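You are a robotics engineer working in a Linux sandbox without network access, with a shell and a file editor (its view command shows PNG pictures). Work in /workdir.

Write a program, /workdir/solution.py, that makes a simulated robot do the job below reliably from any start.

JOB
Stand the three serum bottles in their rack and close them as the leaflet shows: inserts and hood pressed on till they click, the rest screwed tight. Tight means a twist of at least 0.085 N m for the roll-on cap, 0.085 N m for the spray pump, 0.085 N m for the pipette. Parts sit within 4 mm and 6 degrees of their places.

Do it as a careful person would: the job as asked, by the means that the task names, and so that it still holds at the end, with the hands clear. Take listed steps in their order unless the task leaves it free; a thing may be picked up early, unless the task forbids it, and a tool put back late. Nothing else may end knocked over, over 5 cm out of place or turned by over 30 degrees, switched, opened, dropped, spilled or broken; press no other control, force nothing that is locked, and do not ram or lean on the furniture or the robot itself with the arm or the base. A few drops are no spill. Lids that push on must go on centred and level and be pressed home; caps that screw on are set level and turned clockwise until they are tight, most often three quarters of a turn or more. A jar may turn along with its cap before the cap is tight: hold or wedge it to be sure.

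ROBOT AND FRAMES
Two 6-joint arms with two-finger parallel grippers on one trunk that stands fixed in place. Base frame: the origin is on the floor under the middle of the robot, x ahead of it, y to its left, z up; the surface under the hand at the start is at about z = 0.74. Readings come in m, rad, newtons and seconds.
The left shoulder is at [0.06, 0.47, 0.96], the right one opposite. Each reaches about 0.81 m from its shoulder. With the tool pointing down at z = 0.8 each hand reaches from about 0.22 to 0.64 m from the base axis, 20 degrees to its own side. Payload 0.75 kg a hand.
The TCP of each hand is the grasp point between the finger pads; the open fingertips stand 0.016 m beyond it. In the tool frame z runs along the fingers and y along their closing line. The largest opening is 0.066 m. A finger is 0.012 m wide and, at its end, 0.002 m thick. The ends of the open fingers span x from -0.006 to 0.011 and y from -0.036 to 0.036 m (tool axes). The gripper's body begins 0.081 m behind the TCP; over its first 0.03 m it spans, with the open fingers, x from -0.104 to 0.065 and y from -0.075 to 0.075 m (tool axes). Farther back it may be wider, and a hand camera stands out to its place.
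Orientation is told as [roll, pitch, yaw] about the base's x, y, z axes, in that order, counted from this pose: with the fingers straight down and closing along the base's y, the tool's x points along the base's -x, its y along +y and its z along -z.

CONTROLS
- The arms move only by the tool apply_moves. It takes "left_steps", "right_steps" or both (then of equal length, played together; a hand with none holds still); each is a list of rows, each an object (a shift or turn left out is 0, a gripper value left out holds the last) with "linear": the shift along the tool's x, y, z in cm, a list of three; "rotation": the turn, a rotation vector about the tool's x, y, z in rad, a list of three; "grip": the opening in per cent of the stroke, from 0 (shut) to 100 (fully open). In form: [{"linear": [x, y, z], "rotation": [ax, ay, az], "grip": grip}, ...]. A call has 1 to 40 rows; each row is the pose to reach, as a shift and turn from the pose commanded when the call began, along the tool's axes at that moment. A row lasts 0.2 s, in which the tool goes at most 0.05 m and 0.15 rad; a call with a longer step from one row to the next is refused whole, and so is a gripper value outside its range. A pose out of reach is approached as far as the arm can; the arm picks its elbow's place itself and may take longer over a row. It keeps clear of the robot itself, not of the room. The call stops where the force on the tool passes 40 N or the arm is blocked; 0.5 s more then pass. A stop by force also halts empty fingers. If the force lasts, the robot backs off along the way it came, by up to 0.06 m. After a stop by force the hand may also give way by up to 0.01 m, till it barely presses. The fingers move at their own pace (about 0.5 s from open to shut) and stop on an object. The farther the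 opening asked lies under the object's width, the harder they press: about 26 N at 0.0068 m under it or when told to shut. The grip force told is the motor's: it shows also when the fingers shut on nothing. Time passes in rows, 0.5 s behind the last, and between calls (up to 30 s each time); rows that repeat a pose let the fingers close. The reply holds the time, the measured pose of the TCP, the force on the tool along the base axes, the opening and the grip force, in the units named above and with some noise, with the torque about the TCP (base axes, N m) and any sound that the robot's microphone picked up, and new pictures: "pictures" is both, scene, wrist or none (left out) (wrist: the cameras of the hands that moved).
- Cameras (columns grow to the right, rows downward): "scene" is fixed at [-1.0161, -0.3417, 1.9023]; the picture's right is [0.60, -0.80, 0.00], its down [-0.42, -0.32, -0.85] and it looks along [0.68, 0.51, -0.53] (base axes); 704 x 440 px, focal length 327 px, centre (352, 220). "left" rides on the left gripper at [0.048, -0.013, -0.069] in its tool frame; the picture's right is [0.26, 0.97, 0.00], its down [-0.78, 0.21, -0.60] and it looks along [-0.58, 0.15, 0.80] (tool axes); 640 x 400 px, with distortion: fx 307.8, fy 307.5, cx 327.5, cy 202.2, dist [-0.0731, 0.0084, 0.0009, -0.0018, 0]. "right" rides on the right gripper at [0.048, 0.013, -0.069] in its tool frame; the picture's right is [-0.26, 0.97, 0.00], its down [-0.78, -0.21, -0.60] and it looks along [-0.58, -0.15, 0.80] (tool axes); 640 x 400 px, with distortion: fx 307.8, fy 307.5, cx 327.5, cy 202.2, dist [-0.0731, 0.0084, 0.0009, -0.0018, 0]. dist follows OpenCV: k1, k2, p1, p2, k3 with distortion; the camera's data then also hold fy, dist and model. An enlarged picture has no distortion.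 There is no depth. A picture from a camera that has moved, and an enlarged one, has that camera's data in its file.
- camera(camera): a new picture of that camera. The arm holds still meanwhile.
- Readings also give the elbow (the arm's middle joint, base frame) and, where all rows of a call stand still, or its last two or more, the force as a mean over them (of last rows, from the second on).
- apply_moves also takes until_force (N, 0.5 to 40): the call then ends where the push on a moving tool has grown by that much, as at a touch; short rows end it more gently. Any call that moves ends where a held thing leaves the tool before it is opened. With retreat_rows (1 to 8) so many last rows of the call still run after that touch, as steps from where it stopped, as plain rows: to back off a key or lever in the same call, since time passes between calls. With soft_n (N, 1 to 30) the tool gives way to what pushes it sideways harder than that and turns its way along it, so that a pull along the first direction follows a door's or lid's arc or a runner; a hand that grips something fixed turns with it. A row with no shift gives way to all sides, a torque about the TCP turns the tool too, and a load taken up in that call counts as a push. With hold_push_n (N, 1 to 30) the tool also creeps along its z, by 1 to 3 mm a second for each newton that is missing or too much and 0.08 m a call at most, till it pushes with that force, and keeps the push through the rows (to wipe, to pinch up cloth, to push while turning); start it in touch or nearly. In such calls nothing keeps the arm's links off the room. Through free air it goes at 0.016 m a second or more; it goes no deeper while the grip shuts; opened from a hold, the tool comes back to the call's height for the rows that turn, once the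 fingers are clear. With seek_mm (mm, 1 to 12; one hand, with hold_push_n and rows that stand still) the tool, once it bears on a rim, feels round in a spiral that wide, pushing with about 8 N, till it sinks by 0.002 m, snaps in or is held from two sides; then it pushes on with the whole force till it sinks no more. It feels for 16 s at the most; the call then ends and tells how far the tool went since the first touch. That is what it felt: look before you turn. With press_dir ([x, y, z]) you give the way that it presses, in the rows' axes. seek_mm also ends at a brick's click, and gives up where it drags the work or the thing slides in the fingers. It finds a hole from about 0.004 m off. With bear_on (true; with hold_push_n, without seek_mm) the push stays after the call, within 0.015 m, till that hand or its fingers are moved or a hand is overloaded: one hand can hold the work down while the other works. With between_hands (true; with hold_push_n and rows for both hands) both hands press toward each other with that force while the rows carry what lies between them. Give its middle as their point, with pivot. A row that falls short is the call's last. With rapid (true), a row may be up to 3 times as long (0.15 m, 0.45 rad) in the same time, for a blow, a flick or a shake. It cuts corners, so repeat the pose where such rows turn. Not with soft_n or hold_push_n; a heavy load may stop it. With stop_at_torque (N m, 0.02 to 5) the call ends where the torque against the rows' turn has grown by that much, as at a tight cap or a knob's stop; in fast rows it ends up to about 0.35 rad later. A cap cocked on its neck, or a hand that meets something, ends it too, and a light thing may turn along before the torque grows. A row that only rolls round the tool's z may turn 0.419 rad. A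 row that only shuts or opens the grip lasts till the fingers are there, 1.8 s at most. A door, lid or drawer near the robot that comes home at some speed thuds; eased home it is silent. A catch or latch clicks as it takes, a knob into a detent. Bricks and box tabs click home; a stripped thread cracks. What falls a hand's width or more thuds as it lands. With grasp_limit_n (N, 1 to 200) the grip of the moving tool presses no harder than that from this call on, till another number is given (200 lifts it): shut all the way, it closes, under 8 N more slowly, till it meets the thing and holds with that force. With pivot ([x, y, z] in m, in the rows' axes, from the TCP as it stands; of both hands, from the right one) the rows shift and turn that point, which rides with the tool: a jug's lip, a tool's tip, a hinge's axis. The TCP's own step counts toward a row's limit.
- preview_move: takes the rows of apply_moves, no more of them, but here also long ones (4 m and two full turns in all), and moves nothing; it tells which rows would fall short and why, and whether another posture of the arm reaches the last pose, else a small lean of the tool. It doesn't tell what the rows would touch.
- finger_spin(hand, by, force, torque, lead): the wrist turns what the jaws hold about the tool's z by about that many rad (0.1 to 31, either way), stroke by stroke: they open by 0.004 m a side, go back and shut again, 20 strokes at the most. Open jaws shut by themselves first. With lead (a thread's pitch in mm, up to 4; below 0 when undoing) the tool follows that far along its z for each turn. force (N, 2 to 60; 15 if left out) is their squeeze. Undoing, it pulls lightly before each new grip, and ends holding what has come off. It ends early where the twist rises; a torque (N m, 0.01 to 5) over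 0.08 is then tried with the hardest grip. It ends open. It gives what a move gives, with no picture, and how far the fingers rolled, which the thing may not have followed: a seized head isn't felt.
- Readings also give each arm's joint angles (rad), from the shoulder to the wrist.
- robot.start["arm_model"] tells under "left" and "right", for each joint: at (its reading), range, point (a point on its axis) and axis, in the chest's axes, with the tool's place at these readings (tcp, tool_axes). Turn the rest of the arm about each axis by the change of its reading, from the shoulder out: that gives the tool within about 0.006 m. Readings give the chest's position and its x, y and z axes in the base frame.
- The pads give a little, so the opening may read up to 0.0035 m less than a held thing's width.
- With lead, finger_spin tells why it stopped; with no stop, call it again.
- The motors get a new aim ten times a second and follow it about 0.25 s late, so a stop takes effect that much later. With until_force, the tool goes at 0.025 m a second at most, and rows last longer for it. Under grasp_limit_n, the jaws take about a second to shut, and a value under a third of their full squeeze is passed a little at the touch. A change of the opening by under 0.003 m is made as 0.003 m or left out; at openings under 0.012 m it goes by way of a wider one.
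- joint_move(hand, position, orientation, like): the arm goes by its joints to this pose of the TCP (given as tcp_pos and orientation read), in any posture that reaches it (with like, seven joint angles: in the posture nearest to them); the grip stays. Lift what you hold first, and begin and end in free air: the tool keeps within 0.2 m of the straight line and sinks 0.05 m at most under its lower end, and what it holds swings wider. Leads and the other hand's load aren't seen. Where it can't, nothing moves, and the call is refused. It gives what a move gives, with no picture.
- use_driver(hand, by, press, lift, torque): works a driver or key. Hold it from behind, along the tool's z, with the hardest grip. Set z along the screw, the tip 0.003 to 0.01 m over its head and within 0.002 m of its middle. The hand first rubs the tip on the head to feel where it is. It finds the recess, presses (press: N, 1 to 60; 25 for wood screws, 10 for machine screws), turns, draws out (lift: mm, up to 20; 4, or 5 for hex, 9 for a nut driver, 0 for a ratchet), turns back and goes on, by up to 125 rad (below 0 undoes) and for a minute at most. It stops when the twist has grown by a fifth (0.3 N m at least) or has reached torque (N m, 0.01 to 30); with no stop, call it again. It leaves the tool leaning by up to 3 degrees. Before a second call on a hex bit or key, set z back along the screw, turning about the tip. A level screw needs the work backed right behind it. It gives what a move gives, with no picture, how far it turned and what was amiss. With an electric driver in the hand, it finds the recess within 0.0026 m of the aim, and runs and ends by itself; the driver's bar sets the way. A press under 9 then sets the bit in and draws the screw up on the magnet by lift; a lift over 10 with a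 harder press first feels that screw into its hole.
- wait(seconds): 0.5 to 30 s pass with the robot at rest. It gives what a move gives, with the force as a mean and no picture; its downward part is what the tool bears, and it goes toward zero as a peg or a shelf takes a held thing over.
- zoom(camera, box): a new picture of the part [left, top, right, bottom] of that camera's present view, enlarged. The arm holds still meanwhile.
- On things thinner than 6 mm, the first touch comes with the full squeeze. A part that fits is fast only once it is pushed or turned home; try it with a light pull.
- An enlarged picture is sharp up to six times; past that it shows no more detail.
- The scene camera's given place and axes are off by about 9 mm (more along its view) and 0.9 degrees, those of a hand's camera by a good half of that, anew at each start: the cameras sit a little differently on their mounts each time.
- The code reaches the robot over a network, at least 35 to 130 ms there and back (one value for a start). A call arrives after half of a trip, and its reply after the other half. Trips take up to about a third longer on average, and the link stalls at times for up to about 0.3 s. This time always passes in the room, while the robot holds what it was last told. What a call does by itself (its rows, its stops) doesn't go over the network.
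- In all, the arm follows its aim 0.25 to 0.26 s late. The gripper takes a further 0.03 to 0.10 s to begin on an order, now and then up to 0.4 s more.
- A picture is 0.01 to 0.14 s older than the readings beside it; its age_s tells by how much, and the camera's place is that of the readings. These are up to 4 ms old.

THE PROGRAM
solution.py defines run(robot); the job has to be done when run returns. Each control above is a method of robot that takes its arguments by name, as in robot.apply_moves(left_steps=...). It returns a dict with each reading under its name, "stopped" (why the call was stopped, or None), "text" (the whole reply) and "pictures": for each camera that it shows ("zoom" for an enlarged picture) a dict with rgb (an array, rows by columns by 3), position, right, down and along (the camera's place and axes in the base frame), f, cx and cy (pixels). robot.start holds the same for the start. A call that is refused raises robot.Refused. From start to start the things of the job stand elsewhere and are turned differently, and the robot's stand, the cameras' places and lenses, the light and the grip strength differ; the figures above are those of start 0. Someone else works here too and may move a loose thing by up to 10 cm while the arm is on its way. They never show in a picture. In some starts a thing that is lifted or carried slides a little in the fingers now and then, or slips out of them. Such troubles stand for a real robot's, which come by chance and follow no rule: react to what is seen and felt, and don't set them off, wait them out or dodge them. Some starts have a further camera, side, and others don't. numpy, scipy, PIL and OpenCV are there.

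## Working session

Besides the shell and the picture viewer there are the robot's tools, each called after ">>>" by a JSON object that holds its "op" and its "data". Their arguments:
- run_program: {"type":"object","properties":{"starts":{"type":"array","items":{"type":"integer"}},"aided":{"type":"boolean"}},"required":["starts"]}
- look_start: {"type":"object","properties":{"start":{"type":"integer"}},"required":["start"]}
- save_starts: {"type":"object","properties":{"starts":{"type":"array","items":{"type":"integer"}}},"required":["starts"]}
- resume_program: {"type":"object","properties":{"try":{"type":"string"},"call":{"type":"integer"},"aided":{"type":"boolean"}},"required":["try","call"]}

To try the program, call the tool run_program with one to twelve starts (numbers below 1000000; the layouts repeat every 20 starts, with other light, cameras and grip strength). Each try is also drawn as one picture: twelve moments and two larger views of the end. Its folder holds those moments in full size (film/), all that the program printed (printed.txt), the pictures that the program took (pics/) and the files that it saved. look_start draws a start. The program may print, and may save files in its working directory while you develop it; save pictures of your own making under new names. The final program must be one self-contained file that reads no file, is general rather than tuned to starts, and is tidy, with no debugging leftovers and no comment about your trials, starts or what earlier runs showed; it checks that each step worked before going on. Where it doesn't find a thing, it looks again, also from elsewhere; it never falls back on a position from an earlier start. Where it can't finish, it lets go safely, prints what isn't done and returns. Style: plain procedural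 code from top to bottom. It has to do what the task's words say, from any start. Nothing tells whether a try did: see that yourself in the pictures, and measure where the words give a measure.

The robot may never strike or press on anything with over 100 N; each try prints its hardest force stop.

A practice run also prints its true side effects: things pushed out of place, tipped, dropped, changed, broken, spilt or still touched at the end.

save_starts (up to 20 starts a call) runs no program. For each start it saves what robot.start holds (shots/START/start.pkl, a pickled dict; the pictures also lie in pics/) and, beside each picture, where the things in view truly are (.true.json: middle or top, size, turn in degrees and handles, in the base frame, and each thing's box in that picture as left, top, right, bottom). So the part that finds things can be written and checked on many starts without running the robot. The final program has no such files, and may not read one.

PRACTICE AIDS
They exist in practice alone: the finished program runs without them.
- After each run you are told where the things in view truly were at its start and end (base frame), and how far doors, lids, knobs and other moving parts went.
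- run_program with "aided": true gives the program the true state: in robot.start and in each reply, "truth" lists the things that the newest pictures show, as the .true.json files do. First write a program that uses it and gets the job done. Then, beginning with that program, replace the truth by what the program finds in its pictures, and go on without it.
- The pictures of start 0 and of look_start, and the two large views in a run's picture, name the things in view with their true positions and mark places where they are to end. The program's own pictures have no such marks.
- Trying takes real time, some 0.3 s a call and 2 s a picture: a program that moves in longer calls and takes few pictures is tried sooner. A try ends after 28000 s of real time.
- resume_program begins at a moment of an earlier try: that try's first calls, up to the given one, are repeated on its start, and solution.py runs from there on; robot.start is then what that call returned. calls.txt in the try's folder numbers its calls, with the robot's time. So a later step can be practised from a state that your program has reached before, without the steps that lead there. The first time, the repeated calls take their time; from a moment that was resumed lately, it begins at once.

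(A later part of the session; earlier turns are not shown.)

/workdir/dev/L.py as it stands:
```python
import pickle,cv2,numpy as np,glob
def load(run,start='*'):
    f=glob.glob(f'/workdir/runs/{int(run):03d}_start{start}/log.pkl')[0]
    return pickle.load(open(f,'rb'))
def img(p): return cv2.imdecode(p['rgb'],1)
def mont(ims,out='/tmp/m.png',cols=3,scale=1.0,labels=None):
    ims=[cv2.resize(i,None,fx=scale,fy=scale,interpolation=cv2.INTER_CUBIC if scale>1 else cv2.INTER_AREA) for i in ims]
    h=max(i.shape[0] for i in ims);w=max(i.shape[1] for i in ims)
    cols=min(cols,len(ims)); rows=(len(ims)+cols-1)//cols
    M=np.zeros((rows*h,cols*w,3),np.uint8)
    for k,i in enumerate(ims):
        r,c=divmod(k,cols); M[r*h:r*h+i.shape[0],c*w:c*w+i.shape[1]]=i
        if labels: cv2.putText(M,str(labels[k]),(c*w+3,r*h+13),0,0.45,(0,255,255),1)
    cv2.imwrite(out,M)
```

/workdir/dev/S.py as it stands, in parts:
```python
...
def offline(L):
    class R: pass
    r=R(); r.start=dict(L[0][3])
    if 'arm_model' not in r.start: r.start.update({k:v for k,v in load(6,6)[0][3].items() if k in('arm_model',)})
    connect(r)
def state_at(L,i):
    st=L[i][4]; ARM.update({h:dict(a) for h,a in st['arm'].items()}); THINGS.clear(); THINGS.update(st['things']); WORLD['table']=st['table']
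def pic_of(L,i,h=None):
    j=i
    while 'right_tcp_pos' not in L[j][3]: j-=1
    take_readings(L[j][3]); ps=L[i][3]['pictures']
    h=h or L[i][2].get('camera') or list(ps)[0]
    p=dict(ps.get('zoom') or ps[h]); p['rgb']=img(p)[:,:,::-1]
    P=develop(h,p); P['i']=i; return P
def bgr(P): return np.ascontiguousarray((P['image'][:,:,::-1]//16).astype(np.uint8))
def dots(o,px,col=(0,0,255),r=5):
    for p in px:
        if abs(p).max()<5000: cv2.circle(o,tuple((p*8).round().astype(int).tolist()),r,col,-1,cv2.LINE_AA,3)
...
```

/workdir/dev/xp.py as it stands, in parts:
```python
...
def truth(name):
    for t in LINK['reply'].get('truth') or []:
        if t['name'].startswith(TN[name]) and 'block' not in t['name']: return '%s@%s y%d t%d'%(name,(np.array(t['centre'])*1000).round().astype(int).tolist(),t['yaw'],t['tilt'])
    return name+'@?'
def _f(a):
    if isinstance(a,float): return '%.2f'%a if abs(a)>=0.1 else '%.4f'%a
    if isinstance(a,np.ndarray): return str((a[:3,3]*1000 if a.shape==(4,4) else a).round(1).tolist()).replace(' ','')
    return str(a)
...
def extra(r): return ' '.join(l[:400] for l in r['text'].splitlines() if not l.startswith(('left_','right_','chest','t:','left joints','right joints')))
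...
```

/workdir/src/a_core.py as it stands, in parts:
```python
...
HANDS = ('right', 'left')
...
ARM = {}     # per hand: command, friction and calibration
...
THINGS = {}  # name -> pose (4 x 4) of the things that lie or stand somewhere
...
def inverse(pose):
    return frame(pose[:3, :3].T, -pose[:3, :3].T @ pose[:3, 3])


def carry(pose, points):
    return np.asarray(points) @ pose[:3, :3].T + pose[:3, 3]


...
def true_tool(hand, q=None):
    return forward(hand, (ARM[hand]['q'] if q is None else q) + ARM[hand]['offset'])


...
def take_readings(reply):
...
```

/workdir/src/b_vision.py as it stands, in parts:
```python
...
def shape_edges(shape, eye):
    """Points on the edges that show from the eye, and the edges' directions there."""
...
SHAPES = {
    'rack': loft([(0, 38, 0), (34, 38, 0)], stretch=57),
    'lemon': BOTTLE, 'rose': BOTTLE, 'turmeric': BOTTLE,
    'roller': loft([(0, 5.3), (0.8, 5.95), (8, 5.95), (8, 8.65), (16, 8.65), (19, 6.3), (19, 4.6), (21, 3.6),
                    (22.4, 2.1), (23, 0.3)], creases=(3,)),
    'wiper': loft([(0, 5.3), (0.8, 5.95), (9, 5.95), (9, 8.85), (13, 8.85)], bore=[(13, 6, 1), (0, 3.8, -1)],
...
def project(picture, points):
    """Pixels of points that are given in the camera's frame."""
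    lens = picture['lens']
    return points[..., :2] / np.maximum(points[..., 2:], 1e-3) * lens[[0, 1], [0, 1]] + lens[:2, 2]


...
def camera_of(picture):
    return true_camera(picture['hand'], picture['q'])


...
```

>>> {"op": "resume_program", "data": {"try": "019_start3", "call": 286, "aided": true}}

```text
start 3: the program ran to its end; ended at 961 s after 136 calls; force stops 0; side effects: none; picture: runs/020_start3/film.png
truly, at the start (base frame, m): bottle rack middle [0.478, -0.208, 0.757], turned 93.0 degrees; lemon serum bottle middle [0.358, -0.113, 0.776], turned -57.0 degrees; rose serum bottle middle [0.343, -0.046, 0.776], turned 147.0 degrees; turmeric serum bottle middle [0.489, 0.075, 0.776], turned -34.0 degrees; roller ball middle [0.572, -0.126, 0.749], turned -150.0 degrees; roll-on cap middle [0.574, -0.216, 0.753], turned 67.0 degrees; spray pump middle [0.378, -0.24, 0.753], turned -82.0 degrees; pump hood middle [0.416, -0.043, 0.753], turned 93.0 degrees; neck wiper middle [0.398, 0.108, 0.746], turned 178.0 degrees; pipette middle [0.494, -0.012, 0.753], turned -115.0 degrees; honey pot middle [0.35, 0.165, 0.766], turned -90.0 degrees; flour pot middle [0.44, 0.165, 0.763], turned -90.0 degrees; pipette block middle [0.46, -0.34, 0.766], turned -90.0 degrees; juice beaker middle [0.35, 0.245, 0.765], turned -90.0 degrees; cork stopper middle [0.525, 0.165, 0.75], turned -90.0 degrees; strainer middle [0.45, 0.245, 0.75], turned -90.0 degrees
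truly, at the end (base frame, m): bottle rack middle [0.478, -0.208, 0.757], turned 93.0 degrees; lemon serum bottle middle [0.481, -0.268, 0.788], turned -178.0 degrees; rose serum bottle middle [0.478, -0.208, 0.788], turned -177.0 degrees; turmeric serum bottle middle [0.476, -0.148, 0.788], turned 3.0 degrees; roller ball middle [0.48, -0.268, 0.829], turned 105.0 degrees; roll-on cap middle [0.574, -0.216, 0.753], turned 67.0 degrees; spray pump middle [0.378, -0.24, 0.753], turned -82.0 degrees; pump hood middle [0.416, -0.043, 0.753], turned 93.0 degrees; neck wiper middle [0.475, -0.148, 0.823], turned 138.0 degrees; pipette middle [0.494, -0.012, 0.753], turned -115.0 degrees; pipette block middle [0.46, -0.34, 0.766], turned -90.0 degrees; serum leaflet middle [0.743, -0.124, 0.873], turned -84.0 degrees; flour pot middle [0.44, 0.165, 0.763], turned -90.0 degrees; cork stopper middle [0.525, 0.165, 0.75], turned -90.0 degrees; stirring spoon middle [0.331, 0.54, 0.761], turned -90.0 degrees; cut lemon middle [0.325, 0.35, 0.757], turned -90.0 degrees
#10 direct roller inf None False
#10 relay 3.93 right [320.7,-158.0,748.7] 73.23
#13 approach roller 0.87 [567.9,-131.3,748.2]
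#15 approach roller 0.96 [567.7,-131.3,748.5]
#17 settle 0.0009
#20 held 0.0157 0.88 [-0.8,-0.0,0.3,-2.1,45.5,-1.4]
#39 direct roller 2.23 right -50.00
#42 approach roller 0.88 [325.1,-159.5,747.4]
#44 approach roller 0.89 [325.3,-159.3,747.2]
#46 settle 0.0007
#49 held 0.0157 0.75 [-1.0,-0.2,2.7,-2.5,31.7,2.3]
#52 grip 0.83 [1.7,-0.1,14.4]
#52 rack 0.0000 [0.0,0.0,0.0,0.0,0.0,0.0]
#52 bottle 0.83 [-1.4,0.6,-0.1]
#54 grip 0.82 [1.5,-0.2,14.6]
#54 rack 0.0000 [0.0,0.0,0.0,0.0,0.0,0.0]
#54 bottle 0.90 [-1.6,0.2,-0.3]
#57 settle 0.0002
#62 left 7.54 [3.1,-0.3,13.9]
#62 down z 846.67 F [3.1,-0.3,13.9] T [-20.0,3.0,-6.0] w 0.0157 lag [7.0,24.0,0.0,30.0,-7.0,1.0] roller@[481, -264, 835] y96 t1 
#66 free z 874.55 F [0.3,0.6,-0.1] T [0.0,4.0,-2.0] w 0.0296 lag [-0.0,0.0,-1.0,-0.0,-0.0,-1.0] roller@[478, -270, 830] y107 t27 lemon@[481, -267, 788] y-177 t0 
#77 direct wiper 1.37 right -24.00
#77 relay 0.0399 left [321.0,-15.0,740.1] 0.0000
#80 approach wiper 0.88 [402.2,108.5,741.1]
#82 approach wiper 0.89 [402.2,108.7,741.0]
#84 settle 0.0007
#87 held 0.0163 0.96 [-0.3,0.1,0.3,1.0,-10.4,0.0]
#107 direct wiper 0.0184 right -0.0000
#110 approach wiper 0.83 [322.9,-16.4,738.7]
#112 approach wiper 0.89 [323.0,-16.3,738.7]
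#114 settle 0.0004
#117 held 0.0163 0.94 [-1.4,-0.1,0.3,0.4,-8.7,0.1]
#119 grip 0.99 [3.0,-0.1,11.5]
#119 rack 0.70 [-0.5,-0.5,0.4,3.8,-0.0,1.1]
#119 bottle 0.81 [0.5,0.7,-1.2]
#121 grip 0.99 [3.0,-0.1,11.5]
#121 rack 0.71 [0.4,0.4,-0.6,3.1,-2.6,2.7]
#121 bottle 0.86 [0.6,0.9,-1.7]
#126 settle 0.0007
#132 left 4.40 [1.0,1.0,8.7]
#132 down z 840.12 F [1.0,1.0,8.7] T [-5.0,8.0,0.0] w 0.0163 lag [-1.0,16.0,6.0,3.0,-2.0,-1.0] wiper@[475, -147, 824] y136 t2 
#136 free z 883.53 F [2.9,2.6,-0.5] T [-7.0,1.0,3.0] w 0.0293 lag [-1.0,0.0,-3.0,-1.0,1.0,3.0] wiper@[475, -148, 823] y138 t0 turmeric@[476, -148, 788] y3 t0 
saved 136
```

```bash
cd /workdir/dev; cat > g5.py <<'E'
from S import *
import sys
run,st,n,b=int(sys.argv[1]),int(sys.argv[2]),sys.argv[3],sys.argv[4]; a,z=int(sys.argv[5]),int(sys.argv[6])
L=load(run,st); offline(L); ims=[]
for i in range(a,z+1):
    state_at(L,i+1 if i+1<len(L) else i)
    if 'right_tcp_pos' not in L[i][3]: continue
    take_readings(L[i][3]); h=[h for h in HANDS if h+'_steps' in L[i][2] or L[i][2].get('hand')==h]; h=h[0] if h else 'right'
    P=true_tool(h)@ARM[h]['grip'] if ARM[h]['held'] else None
    print(i,L[i][1][-20:],truth(n),truth(b)[len(b):],'' if P is None else _f((P[:3,3]-THINGS[b][:3,3])*1000) if b in THINGS else '',_f(ARM[h]['force']),extra(L[i][3])[:80])
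    if L[i][3]['pictures']:
        p=pic_of(L,i,h); o=bgr(p)
        for name,pose in [(n,P if P is not None else THINGS.get(n)),(b,THINGS.get(b))]:
            if pose is not None and name!='rack':
                C=inverse(camera_of(p))@pose; dots(o,project(p,carry(C,shape_edges(SHAPES[name],inverse(C)[:3,3])[0])),r=4)
        ims.append(o)
if ims: mont(ims[:6],cols=2 if len(ims)<5 else 3,scale=1.0 if len(ims)<5 else 0.8)
print(_f(true_tool(h)[:3,2]*100))
E
python3 g5.py 20 3 roller lemon 52 66
```

```text
Traceback (most recent call last):
  File "/workdir/dev/g5.py", line 10, in <module>
    print(i,L[i][1][-20:],truth(n),truth(b)[len(b):],'' if P is None else _f((P[:3,3]-THINGS[b][:3,3])*1000) if b in THINGS else '',_f(ARM[h]['force']),extra(L[i][3])[:80])
                                                                          ^^
NameError: name '_f' is not defined
```

View /tmp/m.png

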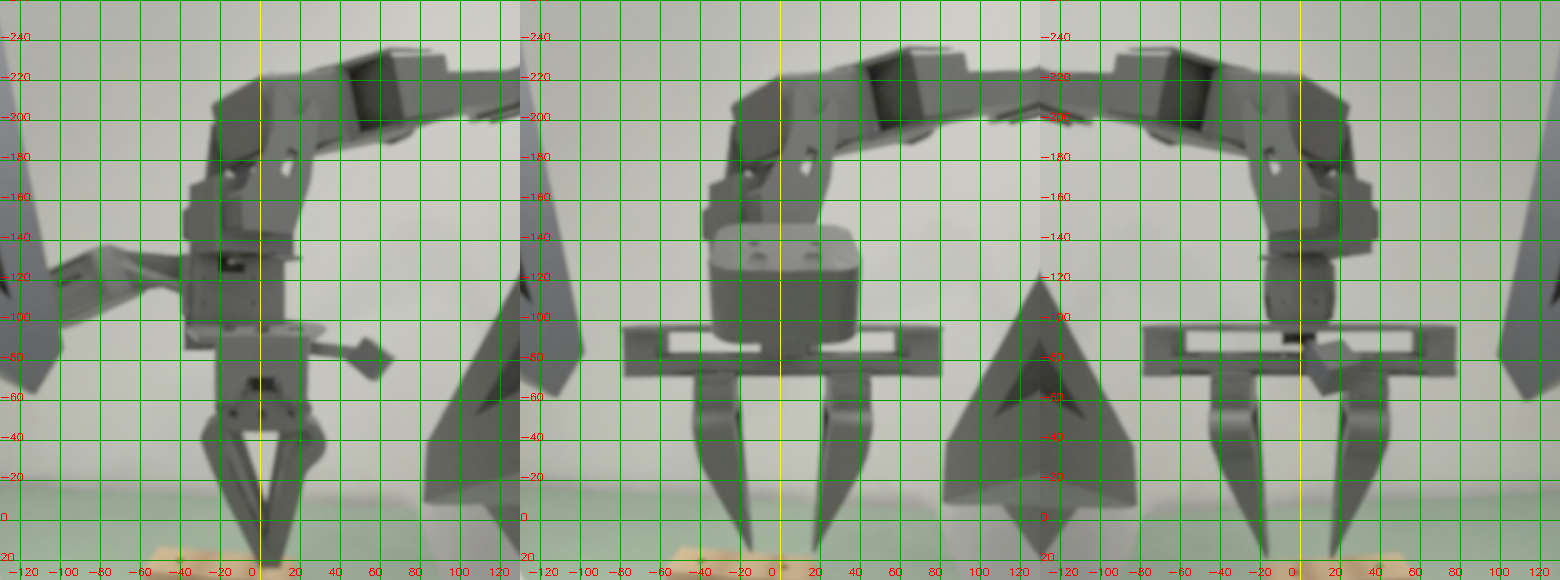

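```bash
cd /workdir; wc -l src/*.py dev/*.py; ls runs | tail -30
```

```text
   308 src/a_core.py
   427 src/b_vision.py
   251 src/c_motion.py
    95 src/d_calibrate.py
   216 src/e_find.py
   171 src/f_handle.py
   170 src/g_steps.py
    14 dev/L.py
    57 dev/S.py
    16 dev/a1.py
     7 dev/a2.py
    14 dev/a3.py
    20 dev/a4.py
    32 dev/a5.py
    19 dev/a6.py
    26 dev/a7.py
    21 dev/a8.py
    11 dev/a9.py
    40 dev/b1.py
    17 dev/b2.py
    34 dev/base0.py
    16 dev/c1.py
    11 dev/c2.py
    12 dev/c3.py
     6 dev/c4.py
     6 dev/c5.py
    53 dev/c6.py
    16 dev/c7.py
     8 dev/c8.py
     4 dev/e1.py
    28 dev/e2.py
    16 dev/e3.py
    10 dev/e4.py
    10 dev/e5.py
     7 dev/e6.py
     6 dev/e7.py
    14 dev/e8.py
     8 dev/fake.py
    18 dev/g1.py
    15 dev/g2.py
    13 dev/g3.py
    11 dev/g4.py
    18 dev/g5.py
    19 dev/kin0.py
    38 dev/logger.py
    19 dev/p1.py
    16 dev/p2.py
    11 dev/p3.py
    67 dev/vis0.py
    18 dev/xp.py
  2460 total
002_start1
003_start3
004_start3
005_start3
006_start12
006_start15
006_start6
007_start15
008_start1
008_start3
009_start3
010_start3
011_start3
012_start3
013_start3
014_start3
015_start3
016_start3
017_start20
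017_start22
017_start24
017_start25
017_start27
017_start29
018_start3
019_start3
020_start3
```

```bash
cd /workdir; cat src/a_core.py
```

```text
"""Stands three serum bottles in their rack and closes them as the leaflet shows.

The arms are first calibrated on the rack. Every thing is then found and
measured by fitting its model to the hand cameras' pictures, and every step is
checked by eye or by feel before the next one begins.
"""
import time

import cv2
import numpy as np
from scipy import ndimage
from scipy.optimize import least_squares
from scipy.spatial.transform import Rotation

MM = 0.001
UP = np.array([0.0, 0.0, 1.0])
HANDS = ('right', 'left')
SIDE = {'right': 1, 'left': -1}
TOOL_DOWN = np.diag([-1.0, 1.0, -1.0])
UPPER_ARM = np.array([0.06, 0.0, 0.3])
FOREARM = 0.3
WRIST_TO_TCP = 0.1997
STROKE = 0.066
JOINT_LOW = np.array([-3.0, -1.75, 0.3, -2.9, -1.75, -3.03])
JOINT_HIGH = np.array([3.0, 1.21, 2.9, 2.9, 2.12, 3.03])
STIFFNESS = np.array([43.0, 265.0, 227.0, 10.4, 37.0, 10.4])   # N m per rad

LINK = {}    # the robot, its latest readings and what it has heard
ARM = {}     # per hand: command, friction and calibration
WORLD = {}   # the table's height and the map of what stands on it
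THINGS = {}  # name -> pose (4 x 4) of the things that lie or stand somewhere


class Trouble(Exception):
    """A step has not gone as it should."""


# ---------------------------------------------------------------- geometry

def unit(v):
    return v / np.maximum(np.linalg.norm(v, axis=-1, keepdims=True), 1e-12)


def rot(vector):
    return cv2.Rodrigues(np.asarray(vector, float))[0]


def rotvec(matrix):
    return Rotation.from_matrix(matrix).as_rotvec()


def rot_y(a):
    c, s = np.cos(a), np.sin(a)
    return np.array([[c, 0, s], [0, 1, 0], [-s, 0, c]])


def rot_z(a):
    c, s = np.cos(a), np.sin(a)
    return np.array([[c, -s, 0], [s, c, 0], [0, 0, 1]])


def frame(turn=np.eye(3), place=(0, 0, 0)):
    pose = np.eye(4)
    pose[:3, :3], pose[:3, 3] = turn, place
    return pose


def inverse(pose):
    return frame(pose[:3, :3].T, -pose[:3, :3].T @ pose[:3, 3])


def carry(pose, points):
    return np.asarray(points) @ pose[:3, :3].T + pose[:3, 3]


def shifted(pose, shift):
    return frame(pose[:3, :3], pose[:3, 3] + shift)


def nudged(pose, step):
    """The pose after a shift and a turn about its own origin, both in the outer axes."""
    return frame(rot(step[3:]) @ pose[:3, :3], pose[:3, 3] + step[:3])


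def gap(goal, pose):
    """The step that takes pose to goal."""
    return np.r_[goal[:3, 3] - pose[:3, 3], rotvec(goal[:3, :3] @ pose[:3, :3].T)]


def angle(a, b):
    return np.arctan2(np.linalg.norm(np.cross(a, b)), np.dot(a, b))


def heading(vector):
    return np.arctan2(vector[1], vector[0])


def turn_onto(a, b):
    """The least turn that takes direction a to direction b."""
    return rot(unit(np.cross(a, b)) * angle(a, b))


# -------------------------------------------------------------- kinematics

def chain(hand, q):
    """The elbow, the wrist and the tool's pose at these joint angles."""
    waist = rot_z(q[0])
    fore = waist @ rot_y(q[1] + q[2])
    turn = fore @ rot_z(q[3]) @ rot_y(q[4]) @ rot_z(q[5])
    elbow = ARM[hand]['shoulder'] + waist @ rot_y(q[1]) @ UPPER_ARM
    wrist = elbow + fore[:, 2] * FOREARM
    return elbow, wrist, frame(turn, wrist + turn[:, 2] * WRIST_TO_TCP)


def forward(hand, q):
    return chain(hand, q)[2]


def jacobian(hand, q):
    elbow, wrist, tool = chain(hand, q)
    side = rot_z(q[0])[:, 1]
    fore = rot_z(q[0]) @ rot_y(q[1] + q[2]) @ rot_z(q[3])
    axes = np.array([UP, side, side, fore[:, 2], fore[:, 1], tool[:3, 2]])
    points = np.array([ARM[hand]['shoulder']] * 2 + [elbow] + [wrist] * 3)
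    return np.vstack([np.cross(axes, tool[:3, 3] - points).T, axes.T])


def postures(hand, pose):
    """Both wrist postures that give this tool pose, whatever the joints' ranges."""
    w = pose[:3, 3] - pose[:3, 2] * WRIST_TO_TCP - ARM[hand]['shoulder']
    upper, offset = np.linalg.norm(UPPER_ARM), np.arctan2(UPPER_ARM[0], UPPER_ARM[2])
    cosine = (w @ w - upper ** 2 - FOREARM ** 2) / (2 * upper * FOREARM)
    if abs(cosine) > 1:
        return []
    bend = np.arccos(cosine)
    lean = (np.arctan2(np.hypot(w[0], w[1]), w[2]) - offset
            - np.arctan2(FOREARM * np.sin(bend), upper + FOREARM * np.cos(bend)))
    m = (rot_z(heading(w)) @ rot_y(lean + bend + offset)).T @ pose[:3, :3]
    return [np.array([heading(w), lean, bend + offset, np.arctan2(s * m[1, 2], s * m[0, 2]),
                      s * np.arccos(np.clip(m[2, 2], -1, 1)), np.arctan2(s * m[2, 1], -s * m[2, 0])])
            for s in (1, -1)]


def in_range(q):
    return bool(np.all(q > JOINT_LOW) and np.all(q < JOINT_HIGH))


def solve(hand, pose, like):
    """The joint readings, nearest to like, at which the tool truly has this pose."""
    options = [q - ARM[hand]['offset'] for q in postures(hand, pose)]
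    return min(options, key=lambda q: np.abs(q - like).sum()) if options else None


def true_tool(hand, q=None):
    return forward(hand, (ARM[hand]['q'] if q is None else q) + ARM[hand]['offset'])


def true_camera(hand, q=None):
    return true_tool(hand, q) @ ARM[hand]['mount']


def drawn_mount(hand):
    """The hand camera's pose in the tool frame, as the robot's data sheet gives it."""
    s = SIDE[hand]
    u, _, v = np.linalg.svd([[-0.256 * s, -0.7758, -0.5767], [0.9667, -0.2054 * s, -0.1527 * s],
                             [0.0, -0.5966, 0.8025]])
    return frame(u @ v, (0.048, 0.0128 * s, -0.0695))


# ---------------------------------------------------------------- the robot

def take_readings(reply):
    LINK['reply'], LINK['read_at'] = reply, time.process_time()
    for hand in HANDS:
        arm, s = ARM[hand], SIDE[hand]
        q = np.array(reply[hand + '_joint angles'])[[0, 1, 3, 4, 5, 6]] * [s, 1, 1, s, 1, s]
        turn = Rotation.from_euler('xyz', reply[hand + '_orientation']).as_matrix() @ TOOL_DOWN
        weights = np.array([1, 1, 1, 0.2, 0.2, 0.2]) / 0.0001
        jac = jacobian(hand, q) * weights[:, None]
        miss = gap(frame(turn, reply[hand + '_tcp_pos']), forward(hand, q)) * weights
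        arm['q'] = q + np.linalg.solve(jac.T @ jac + np.eye(6) / 0.001 ** 2, jac.T @ miss)
        arm['width'] = reply[hand + '_grip_width']
        arm['force'] = np.array(reply.get(hand + '_mean force', reply[hand + '_ft_force']))


def call(name, **arguments):
    reply = getattr(LINK['robot'], name)(**arguments)
    if 'right_tcp_pos' in reply:
        take_readings(reply)
    LINK['heard'] += [line for line in reply['text'].splitlines() if line.startswith('sound')]
    return reply


def connect(robot):
    for store in (LINK, ARM, WORLD, THINGS):
        store.clear()
    LINK.update(robot=robot, heard=[])
    WORLD.update(table=0.74, placed=[], last_seen={}, upright={}, chance=np.random.default_rng(1), heights=np.full(MAP_SIZE[::-1], 0.24, np.float32),
                 empty=np.zeros((len(MAP_LEVELS), *MAP_SIZE[::-1]), np.uint8))
    for hand in HANDS:
        shoulder = np.add(robot.start['chest position'], robot.start['arm_model'][hand]['point'][1])
        ARM[hand] = dict(shoulder=shoulder, offset=np.zeros(6), mount=drawn_mount(hand), command=None,
                         sag=np.array([0, -12, -8, 0, 0, 0]) * 0.001,
                         drag=np.array([3, 13, 7, 2.5, 2.5, 3]) * 0.001,
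                         doubt=np.tile(np.diag([0.006, 0.002]) ** 2, (6, 1, 1)),
                         finger_margin=0.1, held=None)
    take_readings(robot.start)


def anchor(hand):
    """Makes the arm's command known again, by ordering the pose that it stands in."""
    arm, s = ARM[hand], SIDE[hand]
    q = arm['q'] + arm['sag']
    pose = forward(hand, q)
    like = np.insert(q * [s, 1, 1, s, 1, s], 2, 0)
    call('joint_move', hand=hand, position=pose[:3, 3].tolist(), like=like.tolist(),
         orientation=Rotation.from_matrix(pose[:3, :3] @ TOOL_DOWN).as_euler('xyz').tolist())
    arm['command'] = q


def play(hand, commands, opening=None, **options):
    """Sends joint commands as rows, and returns the last reply."""
    arm, short = ARM[hand], []
    for a, b in zip([arm['command']] + commands, commands):
        step = gap(forward(hand, b), forward(hand, a))
        count = 1 + int(max(np.linalg.norm(step[:3]) / 0.042, np.linalg.norm(step[3:]) / 0.135))
        short += [a + (b - a) * k / count for k in range(1, count + 1)]
    for first in range(0, len(short), 40):
        batch = short[first:first + 40]
        back = inverse(forward(hand, arm['command']))
        steps = [back @ forward(hand, q) for q in batch]
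        rows = [{'linear': (s[:3, 3] * 100).tolist(), 'rotation': rotvec(s[:3, :3]).tolist()} for s in steps]
        if opening is not None:
            rows[0]['grip'] = float(np.clip(opening / STROKE * 100, 0, 100))
        reply = call('apply_moves', **{hand + '_steps': rows}, **options)
        arm['command'] = batch[-1]
        if reply['stopped']:
            arm['command'] = arm['q'].copy()
            break
        if 'out of reach' in reply['text']:
            anchor(hand)
            raise Trouble('the %s arm could not go where it was sent' % hand)
    return reply


def learn_friction(hand, goal, way, moved):
    """Updates how far each joint sags and trails, from where it has come to rest."""
    arm = ARM[hand]
    for j in range(6):
        doubt = arm['doubt'][j]
        doubt[0, 0] += (0.02 * np.abs(moved[1:5]).max()) ** 2 + 0.0007 ** 2
        if abs(way[j]) > 0.9:
            h = np.array([1, way[j]])
            gain = doubt @ h / (h @ doubt @ h + 0.003 ** 2)
            miss = np.clip(goal[j] - arm['q'][j], -0.02, 0.02)
            arm['sag'][j] += gain[0] * miss
            arm['drag'][j] = np.clip(arm['drag'][j] + gain[1] * miss, 0.001, 0.025)
            arm['doubt'][j] = doubt - np.outer(gain, h @ doubt)


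def follow(hand, path, push=None, **options):
    """Moves along joint readings, leading each joint by its sag and its friction.

    With push the tool is in touch, and the joints are led further to bear straight down with that force.
    """
    arm = ARM[hand]
    begin, way, commands = arm['q'], np.zeros(6), []
    lead = arm['sag'] - (push or 0) * jacobian(hand, begin)[2] / STIFFNESS
    for before, q in zip([begin] + list(path), path):
        way = np.clip(way + (q - before) / 0.0015, -1, 1)
        commands.append(q + lead + arm['drag'] * way)
    reply = play(hand, commands + [commands[-1], path[-1] + lead], **options)
    if push is None and not reply['stopped']:
        learn_friction(hand, path[-1], way, path[-1] - begin)
    return reply


def joint_path(hand, start, goal, pace=1.0):
    """A straight way in the joints that begins and ends gently."""
    count = 1
    while True:
        shares = (1 - np.cos(np.linspace(0, np.pi, count + 1))) / 2
        path = [start + (goal - start) * u for u in shares]
        poses = [forward(hand, q) for q in path]
        steps = np.array([gap(b, a) for a, b in zip(poses, poses[1:])])
        excess = max(np.linalg.norm(steps[:, :3], axis=1).max() / 0.03,
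                     np.linalg.norm(steps[:, 3:], axis=1).max() / 0.11) / pace
        if excess <= 1:
            return path[1:]
        count = max(count + 1, int(count * excess))


def line_path(hand, start, goal, step=0.008):
    """A straight way of the tool from these joint readings to a true pose, or None."""
    pose = true_tool(hand, start)
    whole = gap(goal, pose)
    count = int(max(np.linalg.norm(whole[:3]) / step, np.linalg.norm(whole[3:]) / 0.06)) + 1
    path = [start]
    for k in range(1, count + 1):
        q = solve(hand, nudged(pose, whole * k / count), path[-1])
        if q is None or np.abs(q - path[-1]).max() > 0.3:
            return None
        path.append(q)
    return path[1:]


def set_fingers(hand, opening, **options):
    return play(hand, [ARM[hand]['command']] * 3, opening, **options)
```

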